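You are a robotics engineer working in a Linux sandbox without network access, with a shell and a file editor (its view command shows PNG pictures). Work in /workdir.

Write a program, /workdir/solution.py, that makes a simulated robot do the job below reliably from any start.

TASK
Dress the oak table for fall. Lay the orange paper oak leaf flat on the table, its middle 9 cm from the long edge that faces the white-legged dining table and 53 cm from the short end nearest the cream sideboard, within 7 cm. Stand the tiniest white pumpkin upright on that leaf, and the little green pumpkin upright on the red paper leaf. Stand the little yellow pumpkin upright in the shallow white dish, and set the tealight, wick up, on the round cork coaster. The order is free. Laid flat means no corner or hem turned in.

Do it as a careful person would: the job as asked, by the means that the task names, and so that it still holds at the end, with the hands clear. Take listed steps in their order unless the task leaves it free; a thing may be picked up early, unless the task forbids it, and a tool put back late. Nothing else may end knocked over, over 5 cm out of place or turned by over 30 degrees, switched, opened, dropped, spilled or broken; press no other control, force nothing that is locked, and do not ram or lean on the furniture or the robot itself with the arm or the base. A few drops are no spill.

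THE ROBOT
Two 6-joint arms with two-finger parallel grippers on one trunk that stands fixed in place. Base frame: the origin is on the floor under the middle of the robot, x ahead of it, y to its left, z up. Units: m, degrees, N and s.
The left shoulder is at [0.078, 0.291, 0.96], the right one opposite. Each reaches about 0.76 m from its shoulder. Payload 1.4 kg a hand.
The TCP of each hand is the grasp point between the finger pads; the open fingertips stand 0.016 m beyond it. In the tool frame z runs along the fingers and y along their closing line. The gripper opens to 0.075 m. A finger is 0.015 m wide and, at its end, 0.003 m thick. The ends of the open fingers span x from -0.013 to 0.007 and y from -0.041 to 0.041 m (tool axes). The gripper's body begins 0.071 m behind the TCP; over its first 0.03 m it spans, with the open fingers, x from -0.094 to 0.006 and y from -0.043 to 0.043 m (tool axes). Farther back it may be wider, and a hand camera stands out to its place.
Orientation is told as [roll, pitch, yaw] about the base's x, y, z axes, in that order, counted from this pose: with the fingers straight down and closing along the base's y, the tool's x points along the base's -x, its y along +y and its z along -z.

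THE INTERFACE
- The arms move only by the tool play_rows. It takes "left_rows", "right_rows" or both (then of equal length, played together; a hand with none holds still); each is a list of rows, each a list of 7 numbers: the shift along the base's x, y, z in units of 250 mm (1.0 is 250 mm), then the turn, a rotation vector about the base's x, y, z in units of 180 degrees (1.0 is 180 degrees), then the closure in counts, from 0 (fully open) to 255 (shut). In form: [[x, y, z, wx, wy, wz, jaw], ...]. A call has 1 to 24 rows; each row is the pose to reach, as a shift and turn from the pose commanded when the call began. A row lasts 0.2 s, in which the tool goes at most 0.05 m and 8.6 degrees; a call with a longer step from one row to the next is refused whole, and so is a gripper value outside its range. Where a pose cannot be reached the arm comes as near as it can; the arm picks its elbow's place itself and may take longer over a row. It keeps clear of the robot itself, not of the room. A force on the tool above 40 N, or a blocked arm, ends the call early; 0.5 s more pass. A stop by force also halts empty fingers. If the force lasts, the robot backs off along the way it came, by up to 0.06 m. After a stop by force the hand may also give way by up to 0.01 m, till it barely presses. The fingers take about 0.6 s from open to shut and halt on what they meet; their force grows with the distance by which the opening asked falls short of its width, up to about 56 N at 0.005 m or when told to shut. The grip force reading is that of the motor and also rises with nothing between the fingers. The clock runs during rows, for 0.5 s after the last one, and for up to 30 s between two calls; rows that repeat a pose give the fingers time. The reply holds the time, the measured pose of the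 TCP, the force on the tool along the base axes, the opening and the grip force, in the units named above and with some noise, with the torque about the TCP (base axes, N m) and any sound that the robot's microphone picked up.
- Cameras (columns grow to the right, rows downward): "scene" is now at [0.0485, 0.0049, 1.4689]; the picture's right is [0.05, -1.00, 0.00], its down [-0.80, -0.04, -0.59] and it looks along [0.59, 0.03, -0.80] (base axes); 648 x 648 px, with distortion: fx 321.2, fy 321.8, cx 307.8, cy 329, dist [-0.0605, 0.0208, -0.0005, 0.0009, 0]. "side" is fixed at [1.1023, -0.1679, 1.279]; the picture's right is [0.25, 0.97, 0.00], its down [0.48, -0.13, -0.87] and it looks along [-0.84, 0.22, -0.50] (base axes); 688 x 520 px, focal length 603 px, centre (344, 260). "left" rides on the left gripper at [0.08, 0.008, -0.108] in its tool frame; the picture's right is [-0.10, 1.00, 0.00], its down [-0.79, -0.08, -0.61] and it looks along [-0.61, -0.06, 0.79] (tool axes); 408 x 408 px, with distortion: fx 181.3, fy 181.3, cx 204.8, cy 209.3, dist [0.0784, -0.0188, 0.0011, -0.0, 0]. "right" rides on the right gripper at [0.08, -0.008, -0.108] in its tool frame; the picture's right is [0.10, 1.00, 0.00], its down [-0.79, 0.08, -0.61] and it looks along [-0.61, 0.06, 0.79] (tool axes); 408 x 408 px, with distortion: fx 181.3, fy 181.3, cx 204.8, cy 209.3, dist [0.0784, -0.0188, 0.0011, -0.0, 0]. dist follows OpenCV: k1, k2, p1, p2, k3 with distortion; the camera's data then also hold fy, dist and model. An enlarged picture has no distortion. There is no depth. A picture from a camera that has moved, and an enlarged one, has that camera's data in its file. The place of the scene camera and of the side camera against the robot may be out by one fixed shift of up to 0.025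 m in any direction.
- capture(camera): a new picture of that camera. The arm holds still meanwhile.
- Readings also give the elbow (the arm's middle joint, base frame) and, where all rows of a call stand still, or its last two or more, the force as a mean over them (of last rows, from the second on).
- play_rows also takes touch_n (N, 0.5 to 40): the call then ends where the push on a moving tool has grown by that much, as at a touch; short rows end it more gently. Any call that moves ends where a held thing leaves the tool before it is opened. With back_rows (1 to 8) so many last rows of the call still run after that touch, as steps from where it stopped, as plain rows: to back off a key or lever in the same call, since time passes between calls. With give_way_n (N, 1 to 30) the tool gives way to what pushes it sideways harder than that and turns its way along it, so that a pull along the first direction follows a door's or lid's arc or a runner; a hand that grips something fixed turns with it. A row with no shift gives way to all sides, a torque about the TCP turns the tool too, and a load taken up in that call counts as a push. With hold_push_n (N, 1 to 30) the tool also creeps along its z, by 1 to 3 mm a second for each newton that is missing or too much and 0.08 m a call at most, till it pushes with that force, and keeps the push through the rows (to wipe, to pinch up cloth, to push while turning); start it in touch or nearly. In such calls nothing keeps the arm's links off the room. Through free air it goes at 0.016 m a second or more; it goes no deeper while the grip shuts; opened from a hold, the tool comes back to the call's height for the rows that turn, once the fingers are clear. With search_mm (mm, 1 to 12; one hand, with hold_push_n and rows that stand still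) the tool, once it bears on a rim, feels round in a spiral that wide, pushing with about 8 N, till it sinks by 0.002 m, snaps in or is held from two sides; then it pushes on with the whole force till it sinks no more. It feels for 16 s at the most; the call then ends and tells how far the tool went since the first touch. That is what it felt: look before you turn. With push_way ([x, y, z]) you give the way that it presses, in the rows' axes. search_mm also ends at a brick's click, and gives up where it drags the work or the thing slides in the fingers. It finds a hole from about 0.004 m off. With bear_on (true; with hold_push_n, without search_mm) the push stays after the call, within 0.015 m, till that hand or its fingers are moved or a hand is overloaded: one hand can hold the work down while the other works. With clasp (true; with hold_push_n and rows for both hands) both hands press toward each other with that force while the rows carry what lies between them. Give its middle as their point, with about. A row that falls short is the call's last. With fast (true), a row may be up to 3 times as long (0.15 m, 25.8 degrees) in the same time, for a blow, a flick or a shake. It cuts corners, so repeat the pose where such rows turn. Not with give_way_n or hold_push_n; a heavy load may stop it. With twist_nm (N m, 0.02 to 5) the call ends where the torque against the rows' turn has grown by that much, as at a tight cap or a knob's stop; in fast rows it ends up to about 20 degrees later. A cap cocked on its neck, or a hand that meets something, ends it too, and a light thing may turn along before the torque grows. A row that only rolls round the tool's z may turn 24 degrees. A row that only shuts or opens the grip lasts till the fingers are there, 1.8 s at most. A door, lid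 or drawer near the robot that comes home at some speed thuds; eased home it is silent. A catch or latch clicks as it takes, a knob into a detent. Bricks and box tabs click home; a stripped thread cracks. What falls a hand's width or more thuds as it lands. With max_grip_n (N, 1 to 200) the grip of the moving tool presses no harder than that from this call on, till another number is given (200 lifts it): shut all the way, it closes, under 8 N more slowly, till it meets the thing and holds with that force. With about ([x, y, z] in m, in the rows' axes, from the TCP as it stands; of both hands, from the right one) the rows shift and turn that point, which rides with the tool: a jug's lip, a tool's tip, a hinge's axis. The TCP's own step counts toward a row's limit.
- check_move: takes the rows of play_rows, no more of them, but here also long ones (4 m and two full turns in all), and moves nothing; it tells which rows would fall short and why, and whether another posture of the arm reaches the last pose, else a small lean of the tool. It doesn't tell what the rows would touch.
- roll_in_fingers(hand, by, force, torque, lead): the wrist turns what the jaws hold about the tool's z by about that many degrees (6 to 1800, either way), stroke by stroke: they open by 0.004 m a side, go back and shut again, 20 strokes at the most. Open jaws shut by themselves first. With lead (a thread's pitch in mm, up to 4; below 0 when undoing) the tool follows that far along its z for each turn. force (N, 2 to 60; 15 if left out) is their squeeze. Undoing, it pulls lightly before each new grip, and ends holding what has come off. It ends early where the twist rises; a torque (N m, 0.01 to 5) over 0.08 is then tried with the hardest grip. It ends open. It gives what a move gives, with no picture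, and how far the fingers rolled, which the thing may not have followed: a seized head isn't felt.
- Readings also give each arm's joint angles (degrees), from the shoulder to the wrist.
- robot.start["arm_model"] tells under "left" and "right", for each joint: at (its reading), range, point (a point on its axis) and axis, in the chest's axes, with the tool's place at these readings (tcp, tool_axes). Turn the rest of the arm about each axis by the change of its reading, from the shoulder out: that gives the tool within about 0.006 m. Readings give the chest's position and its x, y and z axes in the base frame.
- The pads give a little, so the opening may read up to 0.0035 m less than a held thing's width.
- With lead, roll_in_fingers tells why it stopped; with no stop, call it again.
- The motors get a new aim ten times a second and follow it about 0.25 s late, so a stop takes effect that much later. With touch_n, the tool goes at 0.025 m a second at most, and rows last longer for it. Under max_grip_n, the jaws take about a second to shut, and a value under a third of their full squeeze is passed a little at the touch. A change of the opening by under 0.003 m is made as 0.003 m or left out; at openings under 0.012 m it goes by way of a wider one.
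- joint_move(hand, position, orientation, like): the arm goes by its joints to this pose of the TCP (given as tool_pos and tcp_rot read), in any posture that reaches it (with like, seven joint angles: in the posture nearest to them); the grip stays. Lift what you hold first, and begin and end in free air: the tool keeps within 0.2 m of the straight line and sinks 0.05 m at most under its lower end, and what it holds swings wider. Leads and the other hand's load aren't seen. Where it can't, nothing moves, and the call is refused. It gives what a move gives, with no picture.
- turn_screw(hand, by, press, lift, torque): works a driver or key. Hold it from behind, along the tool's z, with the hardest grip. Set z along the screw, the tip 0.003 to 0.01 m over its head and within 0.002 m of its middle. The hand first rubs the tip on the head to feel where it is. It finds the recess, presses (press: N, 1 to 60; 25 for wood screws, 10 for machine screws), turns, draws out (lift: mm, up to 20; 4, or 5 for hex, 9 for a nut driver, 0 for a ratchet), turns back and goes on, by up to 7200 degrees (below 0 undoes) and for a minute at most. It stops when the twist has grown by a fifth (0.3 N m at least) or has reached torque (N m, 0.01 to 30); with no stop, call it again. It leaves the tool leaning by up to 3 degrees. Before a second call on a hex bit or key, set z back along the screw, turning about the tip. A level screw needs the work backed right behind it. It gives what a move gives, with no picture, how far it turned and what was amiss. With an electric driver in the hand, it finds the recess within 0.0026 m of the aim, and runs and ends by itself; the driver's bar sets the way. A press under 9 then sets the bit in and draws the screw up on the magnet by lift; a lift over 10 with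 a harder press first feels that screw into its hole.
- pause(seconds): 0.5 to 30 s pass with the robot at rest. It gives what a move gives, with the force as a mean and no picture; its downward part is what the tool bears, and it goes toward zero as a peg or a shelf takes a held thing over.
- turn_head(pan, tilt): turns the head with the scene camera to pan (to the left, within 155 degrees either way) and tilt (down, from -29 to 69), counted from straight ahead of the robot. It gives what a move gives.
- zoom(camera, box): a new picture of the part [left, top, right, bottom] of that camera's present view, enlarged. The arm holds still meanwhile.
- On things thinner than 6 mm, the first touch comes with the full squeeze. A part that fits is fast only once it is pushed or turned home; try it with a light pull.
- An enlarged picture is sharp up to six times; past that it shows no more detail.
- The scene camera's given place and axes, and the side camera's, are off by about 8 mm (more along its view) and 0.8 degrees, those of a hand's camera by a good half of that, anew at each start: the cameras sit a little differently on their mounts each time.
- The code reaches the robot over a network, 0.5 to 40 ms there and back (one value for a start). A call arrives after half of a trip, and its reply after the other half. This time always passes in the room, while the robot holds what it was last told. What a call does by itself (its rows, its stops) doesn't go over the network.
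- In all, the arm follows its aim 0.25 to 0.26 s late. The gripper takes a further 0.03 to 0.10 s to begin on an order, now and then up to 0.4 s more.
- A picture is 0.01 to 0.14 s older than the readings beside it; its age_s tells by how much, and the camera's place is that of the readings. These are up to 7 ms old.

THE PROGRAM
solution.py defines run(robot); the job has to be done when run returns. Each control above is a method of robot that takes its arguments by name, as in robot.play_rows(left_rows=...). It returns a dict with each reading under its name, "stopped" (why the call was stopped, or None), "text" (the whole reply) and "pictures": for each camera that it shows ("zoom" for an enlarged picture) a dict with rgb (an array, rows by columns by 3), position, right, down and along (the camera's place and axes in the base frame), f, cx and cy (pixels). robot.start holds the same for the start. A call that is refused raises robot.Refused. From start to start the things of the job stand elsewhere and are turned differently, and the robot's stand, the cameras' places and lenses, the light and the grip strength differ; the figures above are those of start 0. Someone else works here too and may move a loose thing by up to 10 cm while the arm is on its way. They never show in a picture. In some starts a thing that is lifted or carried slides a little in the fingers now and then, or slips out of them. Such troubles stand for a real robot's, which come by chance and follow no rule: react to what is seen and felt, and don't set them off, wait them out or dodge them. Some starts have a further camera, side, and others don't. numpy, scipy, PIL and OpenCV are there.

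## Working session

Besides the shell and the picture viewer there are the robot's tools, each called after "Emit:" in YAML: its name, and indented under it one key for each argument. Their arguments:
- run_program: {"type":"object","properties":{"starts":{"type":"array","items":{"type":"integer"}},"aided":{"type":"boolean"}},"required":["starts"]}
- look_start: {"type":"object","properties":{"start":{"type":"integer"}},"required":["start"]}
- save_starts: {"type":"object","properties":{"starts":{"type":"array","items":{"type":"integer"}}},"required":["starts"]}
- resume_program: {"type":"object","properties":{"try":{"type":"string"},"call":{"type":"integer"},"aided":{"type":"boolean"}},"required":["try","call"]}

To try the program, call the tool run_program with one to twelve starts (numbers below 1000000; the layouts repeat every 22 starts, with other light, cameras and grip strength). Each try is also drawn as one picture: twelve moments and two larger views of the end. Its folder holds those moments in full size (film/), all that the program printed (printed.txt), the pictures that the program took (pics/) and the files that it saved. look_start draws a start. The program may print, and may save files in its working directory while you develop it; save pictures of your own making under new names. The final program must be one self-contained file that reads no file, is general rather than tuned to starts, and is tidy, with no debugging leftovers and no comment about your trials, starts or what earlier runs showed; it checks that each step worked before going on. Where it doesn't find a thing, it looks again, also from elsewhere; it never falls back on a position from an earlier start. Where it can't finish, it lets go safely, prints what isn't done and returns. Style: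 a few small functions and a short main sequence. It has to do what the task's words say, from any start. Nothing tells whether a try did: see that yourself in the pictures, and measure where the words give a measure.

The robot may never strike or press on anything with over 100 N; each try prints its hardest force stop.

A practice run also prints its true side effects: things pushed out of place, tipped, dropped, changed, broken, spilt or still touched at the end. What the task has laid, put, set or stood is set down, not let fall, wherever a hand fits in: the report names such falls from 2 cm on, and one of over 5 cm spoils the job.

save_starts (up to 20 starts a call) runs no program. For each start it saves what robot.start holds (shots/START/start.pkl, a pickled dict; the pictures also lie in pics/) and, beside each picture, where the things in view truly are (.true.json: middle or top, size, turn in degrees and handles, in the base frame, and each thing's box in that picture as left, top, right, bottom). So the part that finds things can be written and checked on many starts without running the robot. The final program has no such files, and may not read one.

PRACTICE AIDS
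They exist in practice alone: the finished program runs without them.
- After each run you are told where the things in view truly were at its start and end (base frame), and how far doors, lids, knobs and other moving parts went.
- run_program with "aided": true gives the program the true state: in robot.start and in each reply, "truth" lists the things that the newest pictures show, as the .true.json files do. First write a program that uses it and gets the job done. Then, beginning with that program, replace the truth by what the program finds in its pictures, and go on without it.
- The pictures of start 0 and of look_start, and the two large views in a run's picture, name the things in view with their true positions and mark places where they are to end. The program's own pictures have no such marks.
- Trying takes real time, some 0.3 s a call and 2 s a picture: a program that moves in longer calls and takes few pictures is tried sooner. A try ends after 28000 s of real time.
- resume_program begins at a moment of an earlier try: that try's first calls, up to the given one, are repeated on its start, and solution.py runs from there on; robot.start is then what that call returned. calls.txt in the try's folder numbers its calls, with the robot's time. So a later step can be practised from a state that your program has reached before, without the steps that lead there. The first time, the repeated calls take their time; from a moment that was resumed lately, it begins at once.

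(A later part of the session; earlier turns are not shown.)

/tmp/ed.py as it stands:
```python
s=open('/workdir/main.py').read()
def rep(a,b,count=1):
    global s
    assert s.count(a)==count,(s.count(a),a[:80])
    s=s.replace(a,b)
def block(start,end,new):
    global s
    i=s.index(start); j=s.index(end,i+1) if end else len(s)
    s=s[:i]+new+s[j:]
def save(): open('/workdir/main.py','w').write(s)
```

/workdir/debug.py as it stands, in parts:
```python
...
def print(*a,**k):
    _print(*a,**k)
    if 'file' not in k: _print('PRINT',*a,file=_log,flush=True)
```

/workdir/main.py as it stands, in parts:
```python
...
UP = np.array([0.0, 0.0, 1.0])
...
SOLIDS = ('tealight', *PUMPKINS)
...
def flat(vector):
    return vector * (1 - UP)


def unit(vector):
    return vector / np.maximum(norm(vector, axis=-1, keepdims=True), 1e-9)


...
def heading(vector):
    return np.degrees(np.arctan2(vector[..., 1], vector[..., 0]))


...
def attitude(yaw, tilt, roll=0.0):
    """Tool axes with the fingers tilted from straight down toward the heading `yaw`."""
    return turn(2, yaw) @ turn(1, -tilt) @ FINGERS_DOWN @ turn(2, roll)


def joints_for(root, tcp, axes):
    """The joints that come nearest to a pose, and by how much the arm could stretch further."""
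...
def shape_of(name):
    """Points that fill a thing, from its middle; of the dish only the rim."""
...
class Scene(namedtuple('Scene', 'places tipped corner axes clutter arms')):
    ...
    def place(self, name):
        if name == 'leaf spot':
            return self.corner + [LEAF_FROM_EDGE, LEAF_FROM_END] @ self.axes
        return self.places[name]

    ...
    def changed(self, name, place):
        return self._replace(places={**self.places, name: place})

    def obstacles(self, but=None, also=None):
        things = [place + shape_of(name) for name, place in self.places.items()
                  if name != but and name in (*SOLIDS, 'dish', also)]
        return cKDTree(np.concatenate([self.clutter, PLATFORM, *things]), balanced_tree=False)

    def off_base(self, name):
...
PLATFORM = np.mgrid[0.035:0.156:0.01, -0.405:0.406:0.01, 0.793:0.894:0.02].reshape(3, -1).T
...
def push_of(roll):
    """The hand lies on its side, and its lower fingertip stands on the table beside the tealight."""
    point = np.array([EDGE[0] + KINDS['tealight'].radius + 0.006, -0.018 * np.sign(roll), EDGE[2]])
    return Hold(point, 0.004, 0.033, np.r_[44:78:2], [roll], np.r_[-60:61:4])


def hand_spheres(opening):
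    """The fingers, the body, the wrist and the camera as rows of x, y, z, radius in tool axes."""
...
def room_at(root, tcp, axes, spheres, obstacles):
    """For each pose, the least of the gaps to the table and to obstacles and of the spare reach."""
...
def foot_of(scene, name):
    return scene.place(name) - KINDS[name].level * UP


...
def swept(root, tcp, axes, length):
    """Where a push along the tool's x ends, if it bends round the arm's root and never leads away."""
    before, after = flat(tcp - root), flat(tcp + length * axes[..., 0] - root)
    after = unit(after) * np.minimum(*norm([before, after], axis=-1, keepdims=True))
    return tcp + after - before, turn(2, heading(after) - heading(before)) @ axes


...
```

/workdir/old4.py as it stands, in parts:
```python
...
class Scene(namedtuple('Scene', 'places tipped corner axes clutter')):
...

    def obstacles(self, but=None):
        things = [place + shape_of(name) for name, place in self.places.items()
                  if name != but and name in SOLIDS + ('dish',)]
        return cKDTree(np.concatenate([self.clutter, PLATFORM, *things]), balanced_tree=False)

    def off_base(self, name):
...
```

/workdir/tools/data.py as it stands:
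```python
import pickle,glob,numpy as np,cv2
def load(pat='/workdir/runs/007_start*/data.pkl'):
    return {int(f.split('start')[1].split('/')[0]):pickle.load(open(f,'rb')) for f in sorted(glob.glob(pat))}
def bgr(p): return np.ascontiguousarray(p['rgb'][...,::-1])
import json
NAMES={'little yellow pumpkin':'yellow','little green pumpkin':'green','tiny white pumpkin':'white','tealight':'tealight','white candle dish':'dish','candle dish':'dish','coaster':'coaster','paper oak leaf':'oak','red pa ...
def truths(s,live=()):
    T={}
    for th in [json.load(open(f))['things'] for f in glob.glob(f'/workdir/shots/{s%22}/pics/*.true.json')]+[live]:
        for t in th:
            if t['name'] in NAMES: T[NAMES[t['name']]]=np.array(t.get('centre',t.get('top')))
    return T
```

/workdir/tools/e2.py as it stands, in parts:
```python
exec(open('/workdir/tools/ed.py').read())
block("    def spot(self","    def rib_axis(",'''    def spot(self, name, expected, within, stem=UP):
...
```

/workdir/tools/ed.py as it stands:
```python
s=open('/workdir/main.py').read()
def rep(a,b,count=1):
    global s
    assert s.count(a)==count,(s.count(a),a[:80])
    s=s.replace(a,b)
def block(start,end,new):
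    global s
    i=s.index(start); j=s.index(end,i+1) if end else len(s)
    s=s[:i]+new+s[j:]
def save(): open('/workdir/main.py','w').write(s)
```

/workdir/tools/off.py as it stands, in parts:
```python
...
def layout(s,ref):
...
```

```bash
cd /workdir; sed -n 800,1170p main.py
```

```text
def stances(root, foot, hold, obstacles):
    """The clear poses at a thing among all tilts, rolls and swings of the hand.

    A little chance in their merit keeps a second attempt from being just like the first.
    """
    tilt, roll, swing = np.reshape(np.meshgrid(hold.tilts, hold.rolls, hold.swings), (3, -1))
    axes = attitude(heading(foot - root) + swing, tilt, roll)
    tcp = foot + hold.height * UP - axes @ hold.point
    room, spheres = np.ones(len(tcp)), hand_spheres(hold.opening)
    for back in np.linspace(0, HOVER, 4):
        clear = room >= TIGHT
        room[clear] = np.minimum(room[clear], room_at(
            root, (tcp + back * way_out(axes))[clear], axes[clear], spheres, obstacles))
    strain = 6e-5 * (abs(tilt - 20) + abs(roll)) + 3e-5 * abs(swing) + 7e-4 * CHANCE.random(len(tcp))
    merit = room - 0.6 * np.maximum(room - ROOMY, 0) - strain
    return Stances(*(part[room >= TIGHT] for part in (tcp, axes, room, merit)))


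def foot_of(scene, name):
    return scene.place(name) - KINDS[name].level * UP


def route(root, name, hold, start, end, obstacles):
    """The lowest clear way for a held thing between two poses, straight or by a detour; or None."""
    spheres = np.r_[hand_spheres(2 * KINDS[name].radius), [[*hold.point, KINDS[name].radius * 0.9]]]
    across = np.cross(unit(end[0] - start[0]), UP)

    def room(one, other, count=12):
        return room_at(root, *between(one, other, count), spheres, obstacles).min()

    for lift in (0.04, 0.07, 0.10, 0.13):
        first, last = (within_reach(root, (tcp + lift * UP, axes)) for tcp, axes in (start, end))
        tcp, axes = (part[1] for part in between(first, last, 3))
        needed = np.clip(room(first, last, 2) - 0.002, TIGHT, ROOMY)
        for aside in (0, 0.04, -0.04, 0.08, -0.08, 0.12, -0.12):
            middle = tcp + aside * across, axes
            if min(room(first, middle), room(middle, last)) >= needed:
                return [first, middle, last]
    return None


def plan_carry(scene, name, goal, slack=0):
    """The best way to carry a thing so that it stays upright, or comes as near to it as can be."""
    foot, stem, obstacles, steps = foot_of(scene, name), scene.stem(name), scene.obstacles(but=name), []
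    for arm in scene.arms:
        hold = grasp_of(name, norm(flat(foot - arm.root)))
        starts = stances(arm.root, foot, hold, obstacles)
        for short in np.arange(0, slack + 0.001, 0.007) if len(starts.tcp) else ():
            spot = goal + short * unit(flat(arm.root - goal))
            ends = stances(arm.root, spot, hold, obstacles)
            lean = angle_of((stem @ starts.axes) @ (UP @ ends.axes).T)
            merits = starts.merit[:, None], ends.merit[None]
            total = np.minimum(*merits) + 0.2 * np.add(*merits) - 6e-4 * lean - 0.1 * short - 18 * short ** 2
            total[lean > angle_of(stem[2]) + 3] = -np.inf
            if np.isfinite(total).any():
                here, there = np.unravel_index(total.argmax(), total.shape)
                steps.append(Step(total.max(), min(starts.room[here], ends.room[there]), carry, arm, name, hold,
                                  (starts.tcp[here], starts.axes[here]), (ends.tcp[there], ends.axes[there]), spot))
    return next((step for step in best_first(steps)
                 if route(step.arm.root, name, step.hold, step.start, step.end, obstacles)), None)


def plan_slide(scene, name, goal, slack=0):
    """The best way to slide a leaf under the shut fingertips, which press ahead of its middle."""
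    hold, obstacles, foot, steps = PRESS, scene.obstacles(but=name), foot_of(scene, name), []
    ahead, radius = unit(goal - foot), KINDS[name].radius
    for arm in scene.arms:
        tcp, axes, room, merit = stances(arm.root, foot + 0.35 * radius * ahead, hold, obstacles)
        for short in np.unique(np.linspace(0, slack, 4)) if len(tcp) else ():
            way = np.linspace(0, 1, 10)[1:, None] * (goal - short * ahead - foot)
            beside = obstacles.query(foot + way[3:] + 0.004 * UP)[0].min() - radius
            rooms = [room_at(arm.root, tcp + by, axes, hand_spheres(0), obstacles) for by in way[::2]]
            least = np.minimum(np.min([room, *rooms], 0), beside + TIGHT)
            total = least + merit - room - 0.25 * short
            best = total.argmax()
            steps.append(Step(total[best], least[best], slide, arm, name, hold, (tcp[best], axes[best]),
                              (tcp[best] + way[-1], axes[best]), foot + way[-1]))
    return best_step(steps)


def plan_push(scene, name):
    """The best way to push a tealight that no hand can grip toward the arms and off the clutter."""
    foot, clutter, steps = foot_of(scene, name), cKDTree(scene.clutter), []
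    if name != 'tealight' or any(len(stances(arm.root, foot, grasp_of(name, 0), clutter).tcp)
                                 for arm in scene.arms):
        return None
    less_shadows = scene.clutter + 0.012 * unit(flat(scene.clutter - foot))
    obstacles = scene._replace(clutter=less_shadows).obstacles(but=name, also='coaster')

    def ease(places):
        near, far = np.sort([norm(flat(places - arm.root), axis=-1) for arm in scene.arms], 0)
        return np.minimum(clutter.query(places)[0], 0.055) - 0.8 * np.maximum(near, 0.67) - 0.2 * far

    for arm, roll, past in product(scene.arms, (-90, 90), np.arange(-0.012, 0.025, 0.004)):
        hold = push_of(roll)
        *start, room, _ = stances(arm.root, foot + past * unit(flat(foot - arm.root)), hold, obstacles)
        spheres, end, goals = hand_spheres(hold.opening), start, foot
        room = np.minimum(room, room_at(arm.root, *shifted(start, -0.02), spheres, obstacles))
        for _ in range(6) if len(room) else ():
            for _ in range(4):
                end = swept(arm.root, *end, 0.005)
                goals = shoved(goals, KINDS[name].radius, *shifted(end, np.array([[[0]], [[-0.012]]])))
            room = np.min([room, room_at(arm.root, *end, spheres, obstacles),
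                           obstacles.query(goals[0])[0] - KINDS[name].radius,
                           from_edge(goals[0], scene.corner, scene.axes) - 0.05], 0)
            gain = ease(goals).mean(0) - ease(foot)
            total = gain + np.minimum(room, ROOMY) - 0.2 - (room < TIGHT) - (gain < 0.003)
            if total[best := total.argmax()] > -1:
                poses = [(tcp[best], axes[best]) for tcp, axes in (start, end)]
                steps.append(Step(total[best], room[best], push, arm, name, hold, *poses, goals[0, best]))
    return best_step(steps)


def shifted(pose, ahead):
    return pose[0] + ahead * unit(flat(pose[1][..., 2])), pose[1]


def swept(root, tcp, axes, length):
    """Where a push along the tool's x ends, if it bends round the arm's root and never leads away."""
    before, after = flat(tcp - root), flat(tcp + length * axes[..., 0] - root)
    after = unit(after) * np.minimum(*norm([before, after], axis=-1, keepdims=True))
    return tcp + after - before, turn(2, heading(after) - heading(before)) @ axes


def shoved(place, radius, tcp, axes):
    """Where a round thing goes as it gives way to the straight edge of a finger or to its tip."""
    along = unit(flat(axes[..., 2]))
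    away = flat(place - tcp - axes @ EDGE)
    away = away - along * np.minimum((away * along).sum(-1, keepdims=True), 0)
    return place + unit(away) * np.maximum(radius - norm(away, axis=-1, keepdims=True), 0)


def best_first(steps):
    return sorted((step for step in steps if step.room >= TIGHT), key=lambda step: -step.merit)


def best_step(steps):
    return next(iter(best_first(steps)), None)


def free_spots(scene, name):
    """Bare places on the table for a thing; first those that are near it and easy for both arms."""
    spots = scene.corner + np.mgrid[0.07:0.45:0.03, 0.07:0.7:0.03].reshape(2, -1).T @ scene.axes
    gaps = [norm(flat(spots - place), axis=1) - KINDS[other].radius
            for other, place in scene.places.items() if other != name]
    gaps += [scene.obstacles(but=name).query(spots)[0] - 0.02]
    from_here = norm(flat(spots - scene.place(name)), axis=1)
    reach = np.max([norm(flat(spots - arm.root), axis=1) for arm in scene.arms], 0)
    free = (np.min(gaps, 0) > KINDS[name].radius + 0.025) & (from_here > 0.03)
    return spots[free][np.argsort((from_here + 2 * np.maximum(reach, 0.62))[free])]


def plan_aside(scene, name, plan_then, job):
    """The best move of a thing to a bare spot, after which `plan_then` finds a step for the job."""
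    steps = []
    for spot in free_spots(scene, name)[:50]:
        step = plan_carry(scene, name, spot)
        if then := step and plan_then(scene.changed(name, spot + KINDS[name].level * UP), job):
            steps.append(step._replace(merit=(step.merit + then.merit) / 2 - 0.03))
        if len(steps) == 8:
            break
    return best_step(steps)


def plan_onto_base(scene, name):
    plan = plan_slide if name == 'oak leaf' else plan_carry
    return plan(scene, name, scene.seat(name), JOBS[name].slack)


def plan_job(scene, name):
    """A job in one step; else its first step, to where the other arm takes over or into reach."""
    if np.isinf(scene.off_base(name)) or JOBS[name].base in scene.open_jobs():
        return None
    if name not in SOLIDS:
        return plan_onto_base(scene, name)
    if any(norm(flat(place - scene.seat(name))) < KINDS[name].radius + KINDS[other].radius
           for other, place in scene.places.items() if other != name and other in SOLIDS):
        return None
    return (plan_onto_base(scene, name) or plan_aside(scene, name, plan_onto_base, name)
            or plan_push(scene, name))


def next_step(scene, tries):
    """The first job that gains nothing by waiting, else the best; else a move that clears the way."""
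    movable = [name for name in JOBS if name in scene.places and tries[name] < MOST_TRIES]
    jobs, waiting = [name for name in scene.open_jobs() if name in movable], []
    for name in jobs:
        if step := plan_job(scene, name):
            later = plan_job(scene.with_others_done(name), name)
            if not later or later.merit < step.merit + 0.003:
                return step
            waiting.append(step)
    clearing = (plan_aside(scene, other, plan_job, name) for name in jobs for other in movable
                if other != name and other in SOLIDS and plan_job(scene.changed(other, -UP), name))
    return best_step(waiting) or next(filter(None, clearing), None)


# ------------------------------------------------------------------ doing


def backed(pose, distance):
    return pose[0] + distance * way_out(pose[1]), pose[1]


def close_in(scene, step, stops, tries):
    """Nears a thing look by look, and corrects the arm by where the hand sees the thing.

    A thing that the head keeps finding in its place is trusted to be there when a look fails.
    """
    arm, place, before = step.arm, scene.place(step.name), step.arm.shift
    least_spare = min(joints_for(arm.root, *step.start)[1], 0) - 0.008
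    arm.opening = step.hold.opening
    arm.unfold(*backed(step.start, HOVER))
    for back in stops:
        if back < HOVER:
            arm.line(backed(step.start, back), stride=0.015)
        view = arm.close_up(place) if step.name == 'tealight' else arm.look()
        seen = view.spot(step.name, place, 0.075 if back == HOVER else 0.02, scene.stem(step.name))
        gap = np.zeros(3) if seen is None else seen - place
        lost = seen is None and tries < (5 if back == HOVER else 3)
        astray = norm(flat(before - arm.shift + gap)) > 0.028
        if lost or astray or joints_for(arm.root - gap, *step.start)[1] < least_spare:
            arm.sighted = {} if seen is None else {step.name: seen}
            arm.line(backed(arm.pose(), HOVER - back))
            raise Trouble(f'the {step.name} is not where it was thought to be')
        arm.correct(gap)


def pick_up(arm, name, tcp, axes):
    if name == 'tealight':
        arm.line((tcp + 0.009 * UP, axes), stride=0.008)
        arm.feel_down(0.021)
        arm.line((flat(tcp) + (arm.pose()[0][2] + 0.002) * UP, axes))
    else:
        arm.line((tcp, axes), stride=0.008)
    arm.set_fingers(0)
    if not 1.5 < arm.width() / KINDS[name].radius < 2.3:
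        arm.set_fingers(OPEN)
        arm.line(backed(arm.pose(), HOVER), stride=0.015)
        raise Trouble(f'the fingers missed the {name}')


def bring(arm, scene, step, end):
    """Carries the held thing over its goal, and follows the dish if that has been moved.

    Returns the pose at which to set it down, which is where it stood if the way is barred.
    """
    start = here = arm.pose()
    into_dish, way_back = norm(flat(step.goal - scene.places.get('dish', 0))) < 0.045, []
    for _ in range(3):
        way = route(arm.root, step.name, step.hold, here, end, scene.obstacles(but=step.name))
        if way is None:
            break
        arm.line(way[0], stride=0.01)
        arm.line(*way[1:], stride=0.02)
        if not arm.holds():
            raise Trouble(f'the {step.name} has slipped out')
        seen = arm.look().spot('dish', scene.place('dish'), 0.14) if into_dish else None
        gap = np.zeros(3) if seen is None else flat(seen - scene.place('dish'))
        here, end, way_back = end, (end[0] + gap, end[1]), way[::-1] + way_back
        if norm(gap) < 0.025:
            return end
        scene = scene.changed('dish', scene.place('dish') + gap)
        spheres, obstacles = hand_spheres(step.hold.opening), scene.obstacles(but=step.name)
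        if room_at(arm.root, *between(end, end, 1), spheres, obstacles)[0] < 0:
            break
    if way_back:
        arm.line(*way_back, stride=0.02)
    return start


def set_down(arm, hold, tcp, axes):
    arm.line((tcp + 0.012 * UP, axes), stride=0.008)
    arm.feel_down(0.05)
    arm.set_fingers(hold.opening)
    arm.line(backed(arm.pose(), HOVER), stride=0.012)


def carry(scene, step, tries):
    arm, (end, axes) = step.arm, step.end
    close_in(scene, step, (HOVER, 0.045) if step.name == 'tealight' else (HOVER, 0.04, 0.025), tries)
    pick_up(arm, step.name, *step.start)
    held_higher = (arm.pose()[0] - step.start[0]) * UP
    set_down(arm, step.hold, *bring(arm, scene, step, (end + held_higher, axes)))


def slide(scene, step, tries):
    arm, (start, axes), (end, _) = step.arm, step.start, step.end
    close_in(scene, step, (), tries)
    arm.line((start + 0.018 * UP, axes), stride=0.01)
    if not arm.feel_down(0.05):
        raise Trouble(f'the fingers did not meet the {step.name}')
    pressing = (arm.pose()[0][2] - 0.008) * UP
    arm.line((flat(start) + pressing, axes), (flat(end) + pressing, axes), stride=0.008, free=False)
    arm.line((arm.pose()[0] + HOVER * UP, axes), stride=0.012)


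def push(scene, step, tries):
    """Sets a fingertip on the table short of the thing, slips it well in beside it and sweeps."""
    close_in(scene, step, (HOVER, 0.04), tries)
    arm, way = step.arm, (shifted(step.start, -0.02), shifted(step.start, 0.008), shifted(step.end, 0.008))
    arm.follow([joints_for(arm.root, tcp - 0.005 * UP, axes)[0] for tcp, axes in way], 0.005, free=False)
    arm.line(backed(arm.pose(), HOVER), stride=0.012)


def look_over(arms, scene, point, height):
    """The view of the nearest hand that gets to some height over a point of the table; else None."""
    hold = Hold(np.zeros(3), height, OPEN, np.r_[-20:50:5])
    for arm in sorted(arms, key=lambda arm: norm(point - arm.root)):
        tcp, axes, _, merit = stances(arm.root, flat(point) + TABLE * UP, hold, scene.obstacles())
        if len(tcp):
            try:
                arm.unfold(tcp[merit.argmax()], axes[merit.argmax()])
                return arm.look()
            finally:
                arm.park()
    return None


def align(head, arms):
    """Lets each hand see one of the things, to be compared with the head's next survey."""
    head.face_work()
    scene = head.survey(arms)
    marks = [name for name in ('dish', 'coaster', *PUMPKINS) if name in scene.places]
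    for arm in arms:
        for name in sorted(marks, key=lambda name: norm(scene.place(name) - arm.root) + 0.1 * (name in PUMPKINS)):
            view = look_over([arm], scene, scene.place(name), 0.12)
            if view and (seen := view.spot(name, scene.place(name), 0.15)) is not None:
                arm.sighted = {name: seen}
                break


def take_stock(head, arms, before):
    """Surveys the table, and looks with the hands for what the head does not find."""
    scene = head.survey(arms)
    spots = [place for name, place in before.items() if name not in scene.places]
    for spot in spots + [*scene.corner + SEARCH @ scene.axes]:
        missing = [name for name in KINDS if name not in scene.places]
        if missing and (view := look_over(arms, scene, spot, 0.15)):
            known = [(Sighting(2, place), name) for name, place in scene.places.items()]
            new = [(each, name) for name in missing for each in view.find(name, height_doubt=0.01)]
            found = best_of(known + new, head.frame)
            for name in set(found) & set(missing):
                scene = scene.changed(name, flat(found[name].place) + (TABLE + KINDS[name].level) * UP)
    before.update(scene.places)
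    return scene


def attempt(robot, action, *arguments):
    try:
        return action(*arguments)
    except (Trouble, robot.Refused) as trouble:
        print(f'Trouble: {trouble}')
        return None


def run(robot):
    head, arms = Head(robot), [Arm(robot, side) for side in ROOTS]
    for arm in arms:
        attempt(robot, arm.check_camera)
    attempt(robot, align, head, arms)
    tries, seen = Counter(), {}
    while (scene := attempt(robot, take_stock, head, arms, seen)) and (step := next_step(scene, tries)):
        tries[step.name] += 1
        attempt(robot, step.action, scene, step, tries[step.name])
        attempt(robot, step.arm.park)
    left = scene.open_jobs() if scene else JOBS
    print(f'Not in place: {", ".join(left)}.' if left else 'The table is dressed.')
```

```bash
cd /workdir; cat tools/off5.py; cat debug.py; cat tools/res.py; cat build.sh
```

```text
"""offline closed loop: far tealight, planner's belief too hopeful by b, true tip 2 mm short"""
from off import *
import multiprocessing as mp
refs=pickle.load(open('/workdir/tools/refs.pkl','rb'))
def make(k,FAR=.708):
    if k<0: return layout(10,refs[10])
    rng=np.random.default_rng(k); s=[x for x in range(22) if x!=10][k%21]
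    sc=layout(s,refs[{10:10,14:36,11:36,17:36}.get(s,43)]); n='tealight'; hits=[]
    for _ in range(60):
        p=sc.place(n)+M.turn(2,rng.uniform(0,360))@[rng.uniform(.05,.1),0,0]
        if M.from_edge(p,sc.corner,sc.axes)>.05 and min(reach_to(p))>FAR and gaps_to_things(sc,n,p)>0.005 and sc.obstacles(but=n).query(p)[0]>M.KINDS[n].radius+.005: return sc.changed(n,p)
def loop(sc,b,keep=None):
    n='tealight'; out=[]; tries=M.Counter()
    for _ in range(24):
        p=sc.place(n); arms=[FakeArm(a.side,a.root+b*M.unit(M.flat(p-a.root))) for a in ARMS]
        st=M.next_step(sc._replace(arms=arms),tries)
        if st is None:
            if keep is not None: keep.append((sc,st))
            return out,False
        tries[st.name]+=1
        if keep is not None and st.name==n: keep.append((sc,st))
        if st.name!=n:
            sc=sc.changed(st.name,st.goal+M.KINDS[st.name].level*M.UP); out.append(st.name[0]+'*'*int(sc.off_base(st.name)>.045)); continue
        if st.action is M.carry: return out+['grip'+st.arm.side[0]],True
        q=[M.joints_for(st.arm.root,*M.shifted(x,d))[0] for x,d in ((st.start,-.02),(st.start,.008),(st.end,.008))]
        for q1 in np.r_[np.linspace(q[0],q[1],8),np.linspace(q[1],q[2],30)]:
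            p=M.shoved(p,.019,*M.shifted(M.pose_of(M.ROOTS[st.arm.side],q1),-.002))
        sc=sc.changed(n,p); r=reach_to(p)
        out.append('['+describe(st)[5:].split('>')[0]+f" L{np.linalg.norm(st.end[0]-st.start[0])*100:.0f} ->{r[0]:.3f},{r[1]:.3f}]")
    return out,False
def one(a):
    k,b=a; sc=make(k)
    if sc is None: return None
    t=time.time(); out,ok=loop(sc,b); r=reach_to(sc.place('tealight'))
    return f"{k} b{b*1000:.0f} {r[0]:.3f},{r[1]:.3f} {time.time()-t:.0f}s {'OK  ' if ok else 'LEFT'} "+' '.join(out)
if __name__=='__main__':
    A=[(-1,b) for b in (-.005,0,.005,.01)] if sys.argv[1]=='10' else [(k,.004) for k in range(int(sys.argv[2]),int(sys.argv[3]))]
    with mp.Pool(2) as P:
        for r in P.imap(one,A):
            if r: print(r,flush=True)


# ================= dev only =================
import time as _time, pickle as _pickle
np.set_printoptions(precision=1, suppress=True, linewidth=200)
_NAMES={'little yellow pumpkin':'yellow pumpkin','little green pumpkin':'green pumpkin','tiny white pumpkin':'white pumpkin','tealight':'tealight','white candle dish':'dish','coaster':'coaster','paper oak leaf':'oak leaf','red paper leaf':'red leaf'}
_T={}; _R=[None]; _log=open('log.txt','w')
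def _p(*a): print(*a,file=_log,flush=True)
class _Robot:
    def __init__(s,r): s.r=r; s.start=r.start; s.Refused=r.Refused; s.n=0; s.t=0; s.pics=[]
    def __getattr__(s,k):
        f=getattr(s.r,k)
        def g(**kw):
            r=f(**kw); s.n+=1; s.t=r.get('time',s.t)
            for t in r.get('truth',()) or ():
                if t['name'] in _NAMES and 'centre' in t: _T[_NAMES[t['name']]]=(np.array(t['centre']),t.get('tilt'))
            if r.get('stopped'): _p('  STOPPED',s.n,r['stopped'][:90])
            if 'sound' in r and r['sound']: _p('  SOUND',s.n,r['sound'])
            if k=='zoom': s.last=r['pictures']['zoom']
            return r
        return g
def _wrap(owner,name,after):
    f=getattr(owner,name) if owner else globals()[name]
    def g(*a,**k):
        r=f(*a,**k); after(r,*a,**k); return r
    setattr(owner,name,g) if owner else globals().__setitem__(name,g)
def _at(): return f'[{_R[0].n} {_R[0].t:.0f}s]'
def _err(n,p): return ((p-_T[n][0])[:2]*1000).round(0) if n in _T else ''
def _survey(sc,head,arms):
    _p(_at(),'survey shift',(head.shift[2]*1000).round(),*[(a.shift*1000).round() for a in arms],' '.join(f"{n[:3]}{_err(n,p)}" for n,p in sc.places.items()),'MISSING',[n for n in KINDS if n not in sc.places],'off',{n[:3]:round(min(sc.off_base(n),9)*1000) for n in JOBS},'tilts',{n[:3]:t[1] for n,t in _T.items() if t[1]},'tea',(_T['tealight'][0]*1000,[round(norm(flat(_T['tealight'][0]-r)),3) for r in ROOTS.values()]) if 'tealight' in _T else '','tipped',{n[:3]:int(angle_of(a[2])) for n,a in sc.tipped.items()})
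_wrap(Head,'survey',_survey)
def _step(st,sc,tries):
    if st:
        z=st.start[1][:,2]; _p(_at(),'STEP',st.action.__name__,st.name,st.arm.side,f'room {st.room*1000:.0f} tilt {np.degrees(np.arccos(-z[2])):.0f} roll {np.degrees(np.arctan2(st.start[1][2,1],-st.start[1][2,0])):.0f} swing {heading(z)-heading(st.start[0]-st.arm.root):.0f}','from',st.start[0]*1000,'to',st.goal*1000)
_wrap(None,'next_step',_step)
def _follow(r,arm,way,stride=0.03,free=True):
    want=pose_of(arm.root,np.array(way[-1])); p=arm.pose()
    _p(_at(),'   move' if free else '   touch',f'z {p[0][2]*1000:.1f}','err',(p[0]-want[0])*1000,'dq',(arm.joints()-way[-1]).round(2).tolist(),'F',arm.reply[arm.side+'_wrist_force'],f'w {arm.width()*1000:.1f}')
_wrap(Arm,'follow',_follow)
_wrap(Arm,'set_fingers',lambda r,arm,o:_p(_at(),'  fingers',o,f'w {arm.width()*1000:.1f}',arm.reply[arm.side+'_grip_force'],'fr',arm.friction.round(2).tolist()))
_wrap(Arm,'feel_down',lambda r,arm,*a,**k:_p(_at(),'  felt',r,f'z {arm.pose()[0][2]*1000:.1f}'))
_wrap(None,'mount_error',lambda r,*a:_p(_at(),'  mount',None if r is None else r*1000))
def _spot(r,v,name,expected,*a,**k):
    _p(_at(),'  spot',name,None if r is None else ((r-expected)*1000,f'dz {(r[2]-TABLE-KINDS[name].level)*1000:.1f}','vs true',_err(name,r)))
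_VERBOSE=True
_wrap(View,'stem_of',lambda r,v,kind,place:_p(_at(),'  stem',kind.colour,(r*100).round(),int(angle_of(r[2]))))
_wrap(View,'spot',_spot)
_run=run
def run(robot):
    _R[0]=_Robot(robot); t=_time.time()
    _run(_R[0]); _p('real',_time.time()-t)
_print=print
def print(*a,**k):
    _print(*a,**k)
    if 'file' not in k: _print('PRINT',*a,file=_log,flush=True)

"""one line per try from the debug log"""
import sys,glob,re
for d in sorted(glob.glob(f'/workdir/runs/{sys.argv[1]}_*'),key=lambda x:int(x.split('start')[1])):
    L=open(d+'/log.txt').read().split('\n'); out=[]
    for l in L:
        if m:=re.search(r'STEP (\w+) (\w+)( \w+)? (left|right) room (\d+) tilt (\d+) roll (-?\d+)',l): out.append(f"{m[2][:3]}{'~' if m[1]=='slide' else '>' if m[1]=='push' else ''}.{m[4][0]}{m[6]}"+(f'r{m[7]}' if int(m[7]) else '')+(f'({m[5]})' if int(m[5])<12 else ''))
        elif 'Trouble' in l: out.append('!'+('slip' if 'left the tool' in l else 'moved' if 'not where' in l else l[15:60]))
        elif 'felt False' in l: out.append('?nofeel')
        elif 'SOUND' in l: out.append('SOUND')
        elif 'MISSING' in l and 'MISSING []' not in l: out.append('miss'+re.search(r'MISSING (\[.*?\])',l)[1])
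    sv=[l for l in L if 'survey' in l]
    print(d.split('/')[-1][4:],' '.join(out),'|',re.sub("[' ]",'',sv[-1].split(' off ')[1]) if sv else '')
#!/bin/sh
cd /workdir; if [ "$1" = clean ]; then cp main.py solution.py; else cat main.py debug.py > solution.py; fi; python3 -m py_compile solution.py
```

```bash
cd /workdir; cat exp_p2.py; cat runs/042_start32/printed.txt | head -40; cat tools/off2.py
```

```text
def run(robot):
    R=_R[0]=_Robot(robot); arm=Arm(R,'left'); arm.opening=.033; arm.correct(-np.array([-.012,-.021,.014])); arm.wanted=arm.joints()
    axes=attitude(round(heading(arm.pose()[1][:,2])),66,-90); start=(np.array([.7557,.048,.8065]),axes)
    def look(tag):
        tcp,ax=arm.pose(); tip=tcp+ax@[.007,.018,.016]
        arm.close_up(tip,110); R.zoom(camera='scene',box=[230.,200.,390.,360.])
        t=_T['tealight'][0]
        _print(tag,R.n,'tip',(tip-arm.shift)*1000,'reach',round(norm(flat(tip-arm.root)),4),'tea',t*1000,'coa',_T['coaster'][0]*1000,arm.reply['left_joint angles'],'F',arm.reply['left_wrist_force'])
    look('hover')
    def go(p): arm.follow([joints_for(arm.root,p[0]-.005*UP,p[1])[0]],.005,free=False)
    go(shifted(start,-.02)); look('land'); go(shifted(start,.008)); look('in'); end=start
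    for k in range(3):
        end=swept(arm.root,*end,.012); go(shifted(end,.008)); look(k)
hover 3 tip [748.1  69.3 796.8] reach 0.7258 tea [762.  36. 788.] coa [679. 184. 783.] [12.9, 75.7, 0.0, 52.0, -12.4, 83.1, 86.7] F [-10.9, 2.2, 3.4]
land 7 tip [757.8  65.9 770.1] reach 0.736 tea [762.  36. 788.] coa [682. 183. 783.] [12.8, 83.5, 0.0, 43.8, -13.7, 82.4, 86.7] F [-8.4, 1.5, 4.2]
in 11 tip [775.1  60.2 764. ] reach 0.7542 tea [762.  36. 788.] coa [689. 182. 783.] [13.0, 96.6, 0.0, 18.8, -3.0, 82.6, 86.7] F [-2.2, 0.9, 2.4]
0 15 tip [770.9  45.7 768.4] reach 0.755 tea [762.  36. 788.] coa [685. 178. 783.] [14.3, 96.0, 0.0, 18.5, -1.6, 83.3, 86.7] F [3.6, -0.8, 0.0]
1 19 tip [769.3  39.1 769.7] reach 0.7558 tea [763.  35. 788.] coa [682. 178. 783.] [14.8, 96.0, 0.0, 18.8, -2.4, 83.0, 86.8] F [1.1, 0.7, 0.2]
2 23 tip [764.2  25.4 775.6] reach 0.7559 tea [764.  35. 788.] coa [678. 172. 783.] [15.9, 93.2, 0.0, 23.6, -4.8, 83.0, 86.7] F [-9.2, 4.3, 4.2]
from off import *
refs=pickle.load(open('/workdir/tools/refs.pkl','rb'))
for s in map(int,sys.argv[1:]) if len(sys.argv)>1 else range(22):
    sc=layout(s,refs[{10:10,14:36,11:36,17:36}.get(s,43)]); t=time.time()
    out,left=play(sc); print(s,f'{time.time()-t:.0f}s',' | '.join(out),'LEFT '+str(left) if left else '',flush=True)
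```

```bash
cd /workdir; cp main.py old8.py
python3 - <<'E'
exec(open('/workdir/tools/ed.py').read())
rep("""    def obstacles(self, but=None, also=None):
        things = [place + shape_of(name) for name, place in self.places.items()
                  if name != but and name in (*SOLIDS, 'dish', also)]
        return cKDTree(np.concatenate([self.clutter, PLATFORM, *things]), balanced_tree=False)
""","""    def obstacles(self, but=None):
        things = [place + shape_of(name) for name, place in self.places.items()
                  if name != but and name in (*SOLIDS, 'dish')]
        return cKDTree(np.concatenate([self.clutter, PLATFORM, *things]), balanced_tree=False)
""")
rep("""    obstacles = scene._replace(clutter=less_shadows).obstacles(but=name, also='coaster')
""","""    over_coaster = scene.place('coaster') + shape_of('coaster') + 0.014 * UP
    obstacles = scene._replace(clutter=np.r_[less_shadows, over_coaster]).obstacles(but=name)
""")
save()
E
cd tools; export OMP_NUM_THREADS=1; time python3 off5.py 10; sed -i 's/- 0.8 \* np.maximum(near, 0.67) - 0.2 \* far/- 0.93 * np.maximum(near, 0.67) - 0.07 * far/' ../main.py;  python3 off5.py 10
```

```text
-1 b-5 0.779,0.770 36s LEFT [r r2 t74 ro90 y-6 L6 ->0.746,0.778] g o w y
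-1 b0 0.779,0.770 38s LEFT [r r2 t72 ro90 y-10 L6 ->0.750,0.782] g o w y
-1 b5 0.779,0.770 112s LEFT [r r2 t70 ro90 y-10 L6 ->0.753,0.784] g o w y w* [r r4 t74 ro90 y-10 L4 ->0.753,0.795] w
-1 b10 0.779,0.770 48s LEFT [r r2 t70 ro90 y-10 L6 ->0.754,0.784] g o w [r r3 t72 ro90 y-18 L4 ->0.754,0.795] y
-1 b-5 0.779,0.770 103s LEFT [r r2 t74 ro90 y-6 L6 ->0.746,0.778] g o w y w* [r r3 t74 ro90 y-14 L4 ->0.732,0.788] [l r4 t72 ro90 y11 L8 ->0.722,0.831] w
-1 b0 0.779,0.770 105s LEFT [r r2 t72 ro90 y-10 L6 ->0.750,0.782] g o w y w* [r r4 t74 ro90 y-14 L4 ->0.746,0.795] w
-1 b5 0.779,0.770 85s LEFT [r r2 t70 ro90 y-10 L6 ->0.753,0.784] g o w y w* [r r4 t74 ro90 y-10 L4 ->0.753,0.795] w
-1 b10 0.779,0.770 54s LEFT [r r2 t70 ro90 y-10 L6 ->0.754,0.784] [r r3 t74 ro90 y-2 L2 ->0.754,0.788] g o w [r r4 t72 ro90 y-18 L4 ->0.756,0.795] y
real	2m28.853s
user	3m51.682s
sys	0m0.970s
```

```bash
cd /workdir/tools; cat off.py | head -60; cat > t43.py <<'E'
from off import *
refs=pickle.load(open('/workdir/tools/refs.pkl','rb'))
sc=layout(10,refs[10]); n='tealight'
print({k:(v*1000).round().tolist() for k,v in sc.places.items()})
sc=sc.changed(n,np.array([.762,.036,.797]))
foot=M.foot_of(sc,n); arm=sc.arms[0]
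less=sc.clutter+0.012*M.unit(M.flat(sc.clutter-foot))
obs={'clut':M.cKDTree(less),'coast':M.cKDTree(sc.place('coaster')+M.shape_of('coaster')+.014*M.UP),'things':sc._replace(clutter=sc.clutter[:0]).obstacles(but=n)}
none=M.cKDTree(np.array([[9,9,9.]]))
for roll in (90,):
  h=M.push_of(roll); sp=M.hand_spheres(h.opening)
  for tilt in (66,70,74):
    for sw in (0,8,12,16,20,24):
        ax=M.attitude(M.heading(foot-arm.root)+sw,tilt,roll)[None]; tcp=foot+h.height*M.UP-ax@h.point
        end=(tcp,ax)
        for _ in range(12): end=M.swept(arm.root,*end,.005)
        print(roll,tilt,sw,'spare %.0f'%(M.joints_for(arm.root,tcp,ax)[1][0]*1000),'free %.0f'%(M.room_at(arm.root,tcp,ax,sp,none)[0]*1000),{k:[round(M.room_at(arm.root,*p,sp,o)[0]*1000) for p in ((tcp,ax),end)] for k,o in obs.items()},M.joints_for(arm.root,tcp,ax)[0].round())
E
OMP_NUM_THREADS=1 python3 t43.py
```

```text
"""offline planner test: true layouts + clutter from a saved picture"""
import sys,time,pickle,glob,json; sys.path.insert(0,'/workdir')
import main as M, numpy as np
from data import *
np.set_printoptions(precision=3,suppress=True,linewidth=200)
LONG={'yellow':'yellow pumpkin','green':'green pumpkin','white':'white pumpkin','tealight':'tealight','dish':'dish','coaster':'coaster','oak':'oak leaf','red':'red leaf'}
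A=load()
FakeArm=M.namedtuple('FakeArm','side root'); ARMS=[FakeArm(*x) for x in M.ROOTS.items()]
def seen(s):
    from t5 import calibrated
    _,x=calibrated(s,A[s]['D'][2]); pan=M.heading(np.array(A[s]['D'][1]['pic']['along']))
    T=truths(s,A[s]['D'][1]['truth']); around=M.turn(2,pan)@[0.55,0,M.TABLE]
    v=M.View(A[s]['D'][2]['pic'],x[3:],around); P={n:v.find(n)[0].place for n in M.KINDS if v.find(n)}
    d=np.median([M.flat(T[k]-P[n]) for k,n in LONG.items() if n in P],0)
    w=M.View(A[s]['D'][1]['pic'],x[3:],around); c,ax=M.table_frame(w,np.array([*P.values()]))
    return M.Scene({n:p+d for n,p in P.items()},{},c+d,ax,M.clutter_in(w,c,ax,P)+d,ARMS),T
def layout(s,ref):
    T=truths(s)
    for f in glob.glob(f'/workdir/shots/{s+22}/pics/*.true.json'):
        for t in json.load(open(f))['things']:
            if t['name'] in NAMES and NAMES[t['name']] not in T: T[NAMES[t['name']]]=np.array(t.get('centre',t.get('top')))
    right=M.unit(M.flat(T['oak']-T['goal'])); yaw=round((M.heading(right)+90)/45)*45; ax=(M.turn(2,yaw)*[1,-1,1]).T[:2]
    c=T['goal']-np.array([.09,.53])@ax
    loc=(ref.clutter-ref.corner)@ref.axes.T
    return M.Scene({n:np.r_[T[k][:2],M.TABLE+M.KINDS[n].level] for k,n in LONG.items()},{},c,ax,c+loc@ax+(ref.clutter[:,2:]-M.TABLE)*M.UP,ARMS)
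def reach_to(p): return [np.linalg.norm(M.flat(p-s),axis=-1) for s in M.ROOTS.values()]
def gaps_to_things(sc,n,p): return min(np.linalg.norm(M.flat(p-q))-M.KINDS[n].radius-M.KINDS[o].radius for o,q in sc.places.items() if o!=n)
def describe(st):
    def a(p): 
        z=p[1][:,2]; return f"y{M.heading(z)-M.heading(p[0]-st.arm.root):.0f}"
    z=st.start[1][:,2]; t=np.degrees(np.arccos(-z[2])); roll=np.degrees(np.arctan2(st.start[1][2,1],-st.start[1][2,0]))
    return f"{st.name[:3]}{'~' if st.action is M.slide else '>' if st.action is M.push else ''} {st.arm.side[0]} r{st.room*1000:.0f} t{t:.0f}"+(f" ro{roll:.0f}" if abs(roll)>1 else '')+f" {a(st.start)}>{a(st.end or st.start)}"
def play(sc):
    out=[]
    for _ in range(14):
        st=M.next_step(sc,M.Counter())
        if st is None: break
        lift=''
        if st.action is M.carry:
            w=M.route(st.arm.root,st.name,st.hold,st.start,st.end,sc.obstacles(but=st.name)); l=round((w[0][0]-st.start[0])[2]*100); lift=f' L{l}' if l>4 else ''
        sc=sc.changed(st.name,st.goal+M.KINDS[st.name].level*M.UP); off=sc.off_base(st.name)*1000
        out.append(describe(st)+lift+(f' o{off:.0f}' if off>1 else ''))
    return out,sc.open_jobs()
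if __name__=='__main__':
    refs={s:seen(s) for s in A}
    import cv2; from mont import mont
    ims=[]
    for s,(sc,T) in refs.items():
        print(s,len(sc.places),(sc.place('leaf spot')-T['goal'])*1000,len(sc.clutter))
        im=np.zeros((300,560,3),np.uint8); loc=(sc.clutter-sc.corner)@sc.axes.T
        for (u,v),z in zip(loc,sc.clutter[:,2]): cv2.circle(im,(int(v*500),299-int(u*500)),2,(80,int((z-.78)*1200),255),-1)
        for n,p in sc.places.items(): u,v=(p-sc.corner)@sc.axes.T; cv2.circle(im,(int(v*500),299-int(u*500)),int(M.KINDS[n].radius*500),(0,255,0),1)
        ims.append(im)
    cv2.imwrite('/workdir/view/a.png',np.vstack([np.hstack(ims[i:i+2]) for i in range(0,8,2)]))
    pickle.dump({s:r[0]._replace(arms=None) for s,r in refs.items()},open('/workdir/tools/refs.pkl','wb'))
{'yellow pumpkin': [335.0, 238.0, 807.0], 'green pumpkin': [563.0, 160.0, 806.0], 'white pumpkin': [606.0, -25.0, 801.0], 'tealight': [774.0, -11.0, 797.0], 'dish': [431.0, 106.0, 799.0], 'coaster': [679.0, 184.0, 784.0], 'oak leaf': [759.0, -229.0, 780.0], 'red leaf': [477.0, 322.0, 780.0]}
90 66 0 spare 2 free 7 {'clut': [7, 9], 'coast': [7, 9], 'things': [-12, 9]} [[-28.  88.  30.  -4.   7.  87.]]
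90 66 8 spare -14 free -9 {'clut': [-9, 2], 'coast': [-9, 2], 'things': [-9, 2]} [[-30.  90.  27.  -1.  16.  83.]]
90 66 12 spare -23 free -18 {'clut': [-18, -3], 'coast': [-18, -3], 'things': [-18, -3]} [[-31.  89.  27.  -0.  20.  81.]]
90 66 16 spare -32 free -27 {'clut': [-27, -9], 'coast': [-27, -9], 'things': [-27, -9]} [[-31.  89.  27.   1.  24.  78.]]
90 66 20 spare -43 free -38 {'clut': [-38, -15], 'coast': [-38, -15], 'things': [-38, -15]} [[-32.  89.  27.   2.  28.  76.]]
90 66 24 spare -54 free -49 {'clut': [-49, -23], 'coast': [-49, -23], 'things': [-49, -23]} [[-33.  89.  27.   3.  32.  74.]]
90 70 0 spare 8 free 12 {'clut': [12, 12], 'coast': [12, 12], 'things': [-16, 12]} [[-28.  87.  37. -14.   7.  87.]]
90 70 8 spare -8 free -3 {'clut': [-3, 8], 'coast': [-3, 8], 'things': [-3, 8]} [[-30.  92.  27.  -7.  16.  84.]]
90 70 12 spare -17 free -12 {'clut': [-12, 3], 'coast': [-12, 3], 'things': [-12, 3]} [[-31.  91.  27.  -6.  21.  82.]]
90 70 16 spare -27 free -22 {'clut': [-22, -3], 'coast': [-22, -3], 'things': [-22, -3]} [[-32.  91.  27.  -5.  25.  80.]]
90 70 20 spare -37 free -32 {'clut': [-32, -10], 'coast': [-32, -10], 'things': [-32, -10]} [[-32.  91.  27.  -4.  30.  78.]]
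90 70 24 spare -48 free -43 {'clut': [-43, -17], 'coast': [-43, -17], 'things': [-43, -17]} [[-33.  91.  27.  -3.  34.  76.]]
90 74 0 spare 12 free 5 {'clut': [5, 5], 'coast': [5, 5], 'things': [-17, 5]} [[-28.  87.  41. -22.   7.  88.]]
90 74 8 spare -4 free 1 {'clut': [1, 5], 'coast': [1, 5], 'things': [-24, 5]} [[-30.  93.  27. -13.  17.  85.]]
90 74 12 spare -13 free -8 {'clut': [-8, 5], 'coast': [-8, 5], 'things': [-8, 5]} [[-31.  93.  27. -13.  21.  84.]]
90 74 16 spare -23 free -18 {'clut': [-18, 1], 'coast': [-18, 1], 'things': [-18, 0]} [[-32.  93.  27. -12.  26.  82.]]
90 74 20 spare -33 free -28 {'clut': [-28, -6], 'coast': [-28, -6], 'things': [-28, -6]} [[-33.  93.  27. -11.  31.  80.]]
90 74 24 spare -44 free -39 {'clut': [-39, -13], 'coast': [-39, -13], 'things': [-39, -13]} [[-33.  92.  27.  -9.  35.  78.]]
```

```bash
cd /workdir; sed -i 's/- 0.93 \* np.maximum(near, 0.67) - 0.07 \* far/- 0.8 * np.maximum(near, 0.67) - 0.2 * far/' main.py; awk 'length>110{print FILENAME":"FNR": "length}' main.py; awk 'length>100' main.py | wc -l; cat tools/ed.py; cat exp_tip.py | head -50
```

```text
main.py:330: 111
main.py:403: 111
main.py:488: 117
main.py:491: 111
main.py:567: 113
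main.py:595: 128
main.py:695: 116
main.py:718: 112
main.py:775: 118
main.py:857: 112
main.py:858: 116
main.py:1127: 114
63
s=open('/workdir/main.py').read()
def rep(a,b,count=1):
    global s
    assert s.count(a)==count,(s.count(a),a[:80])
    s=s.replace(a,b)
def block(start,end,new):
    global s
    i=s.index(start); j=s.index(end,i+1) if end else len(s)
    s=s[:i]+new+s[j:]
def save(): open('/workdir/main.py','w').write(s)

def run(robot):
    robot=_R[0]=_Robot(robot)
    head, arms = Head(robot), {side: Arm(robot, side) for side in SHOULDERS}
    for arm in arms.values(): attempt(robot, arm.check_camera)
    attempt(robot, align, head, arms)
    rng=np.random.default_rng(int(robot.start['right_tool_pos'][0]*1e4)+int(robot.start['left_tool_pos'][0]*1e4)); D=[]; axis={n:UP for n in SOLIDS[1:]}
    def zooms(scene):
        whole=head.view()
        for n in SOLIDS[1:]:
            if n in scene.places:
                px=np.clip(whole.project(scene.place(n)),54,594)
                pic=robot.zoom(camera='scene',box=[float(x) for x in (*(px-54),*(px+54))])['pictures']['zoom']
                D.append(dict(name=n,pic=pic,shift=head.shift.copy(),place=scene.place(n),axis=axis[n],true=_T.get(n)))
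    scene=take_stock(head,arms,{}); zooms(scene)
    for n in SOLIDS[1:]*2:
        if n not in scene.places: continue
        for _ in range(8):
            th=rng.choice([50,70,90]); stem=turn(2,rng.uniform(0,360))@turn(1,th)@UP
            goal=foot_of(scene,n) if n!='green pumpkin' else flat(scene.place('red leaf'))+TABLE*UP
            step=plan_carry(scene._replace(stems={n:stem}),n,goal)
            if step and step.room>.008 and (step.end[1]@step.start[1].T@stem)[2]>.97: break
        else: continue
        _step(step,scene,0)
        attempt(robot,carry,arms[step.side],head,scene,step,1); attempt(robot,arms[step.side].park)
        axis[n]=step.end[1]@step.start[1].T@axis[n]
        scene=take_stock(head,arms,{}); _p('TIP',n,th,'axis',(axis[n]*100).round(),'expected',angle_of(axis[n][2]).round(),'true',_T[n][1]); zooms(scene)
        if _T[n][1]<5: axis[n]=UP
    _pickle.dump(D,open('data.pkl','wb'))
```

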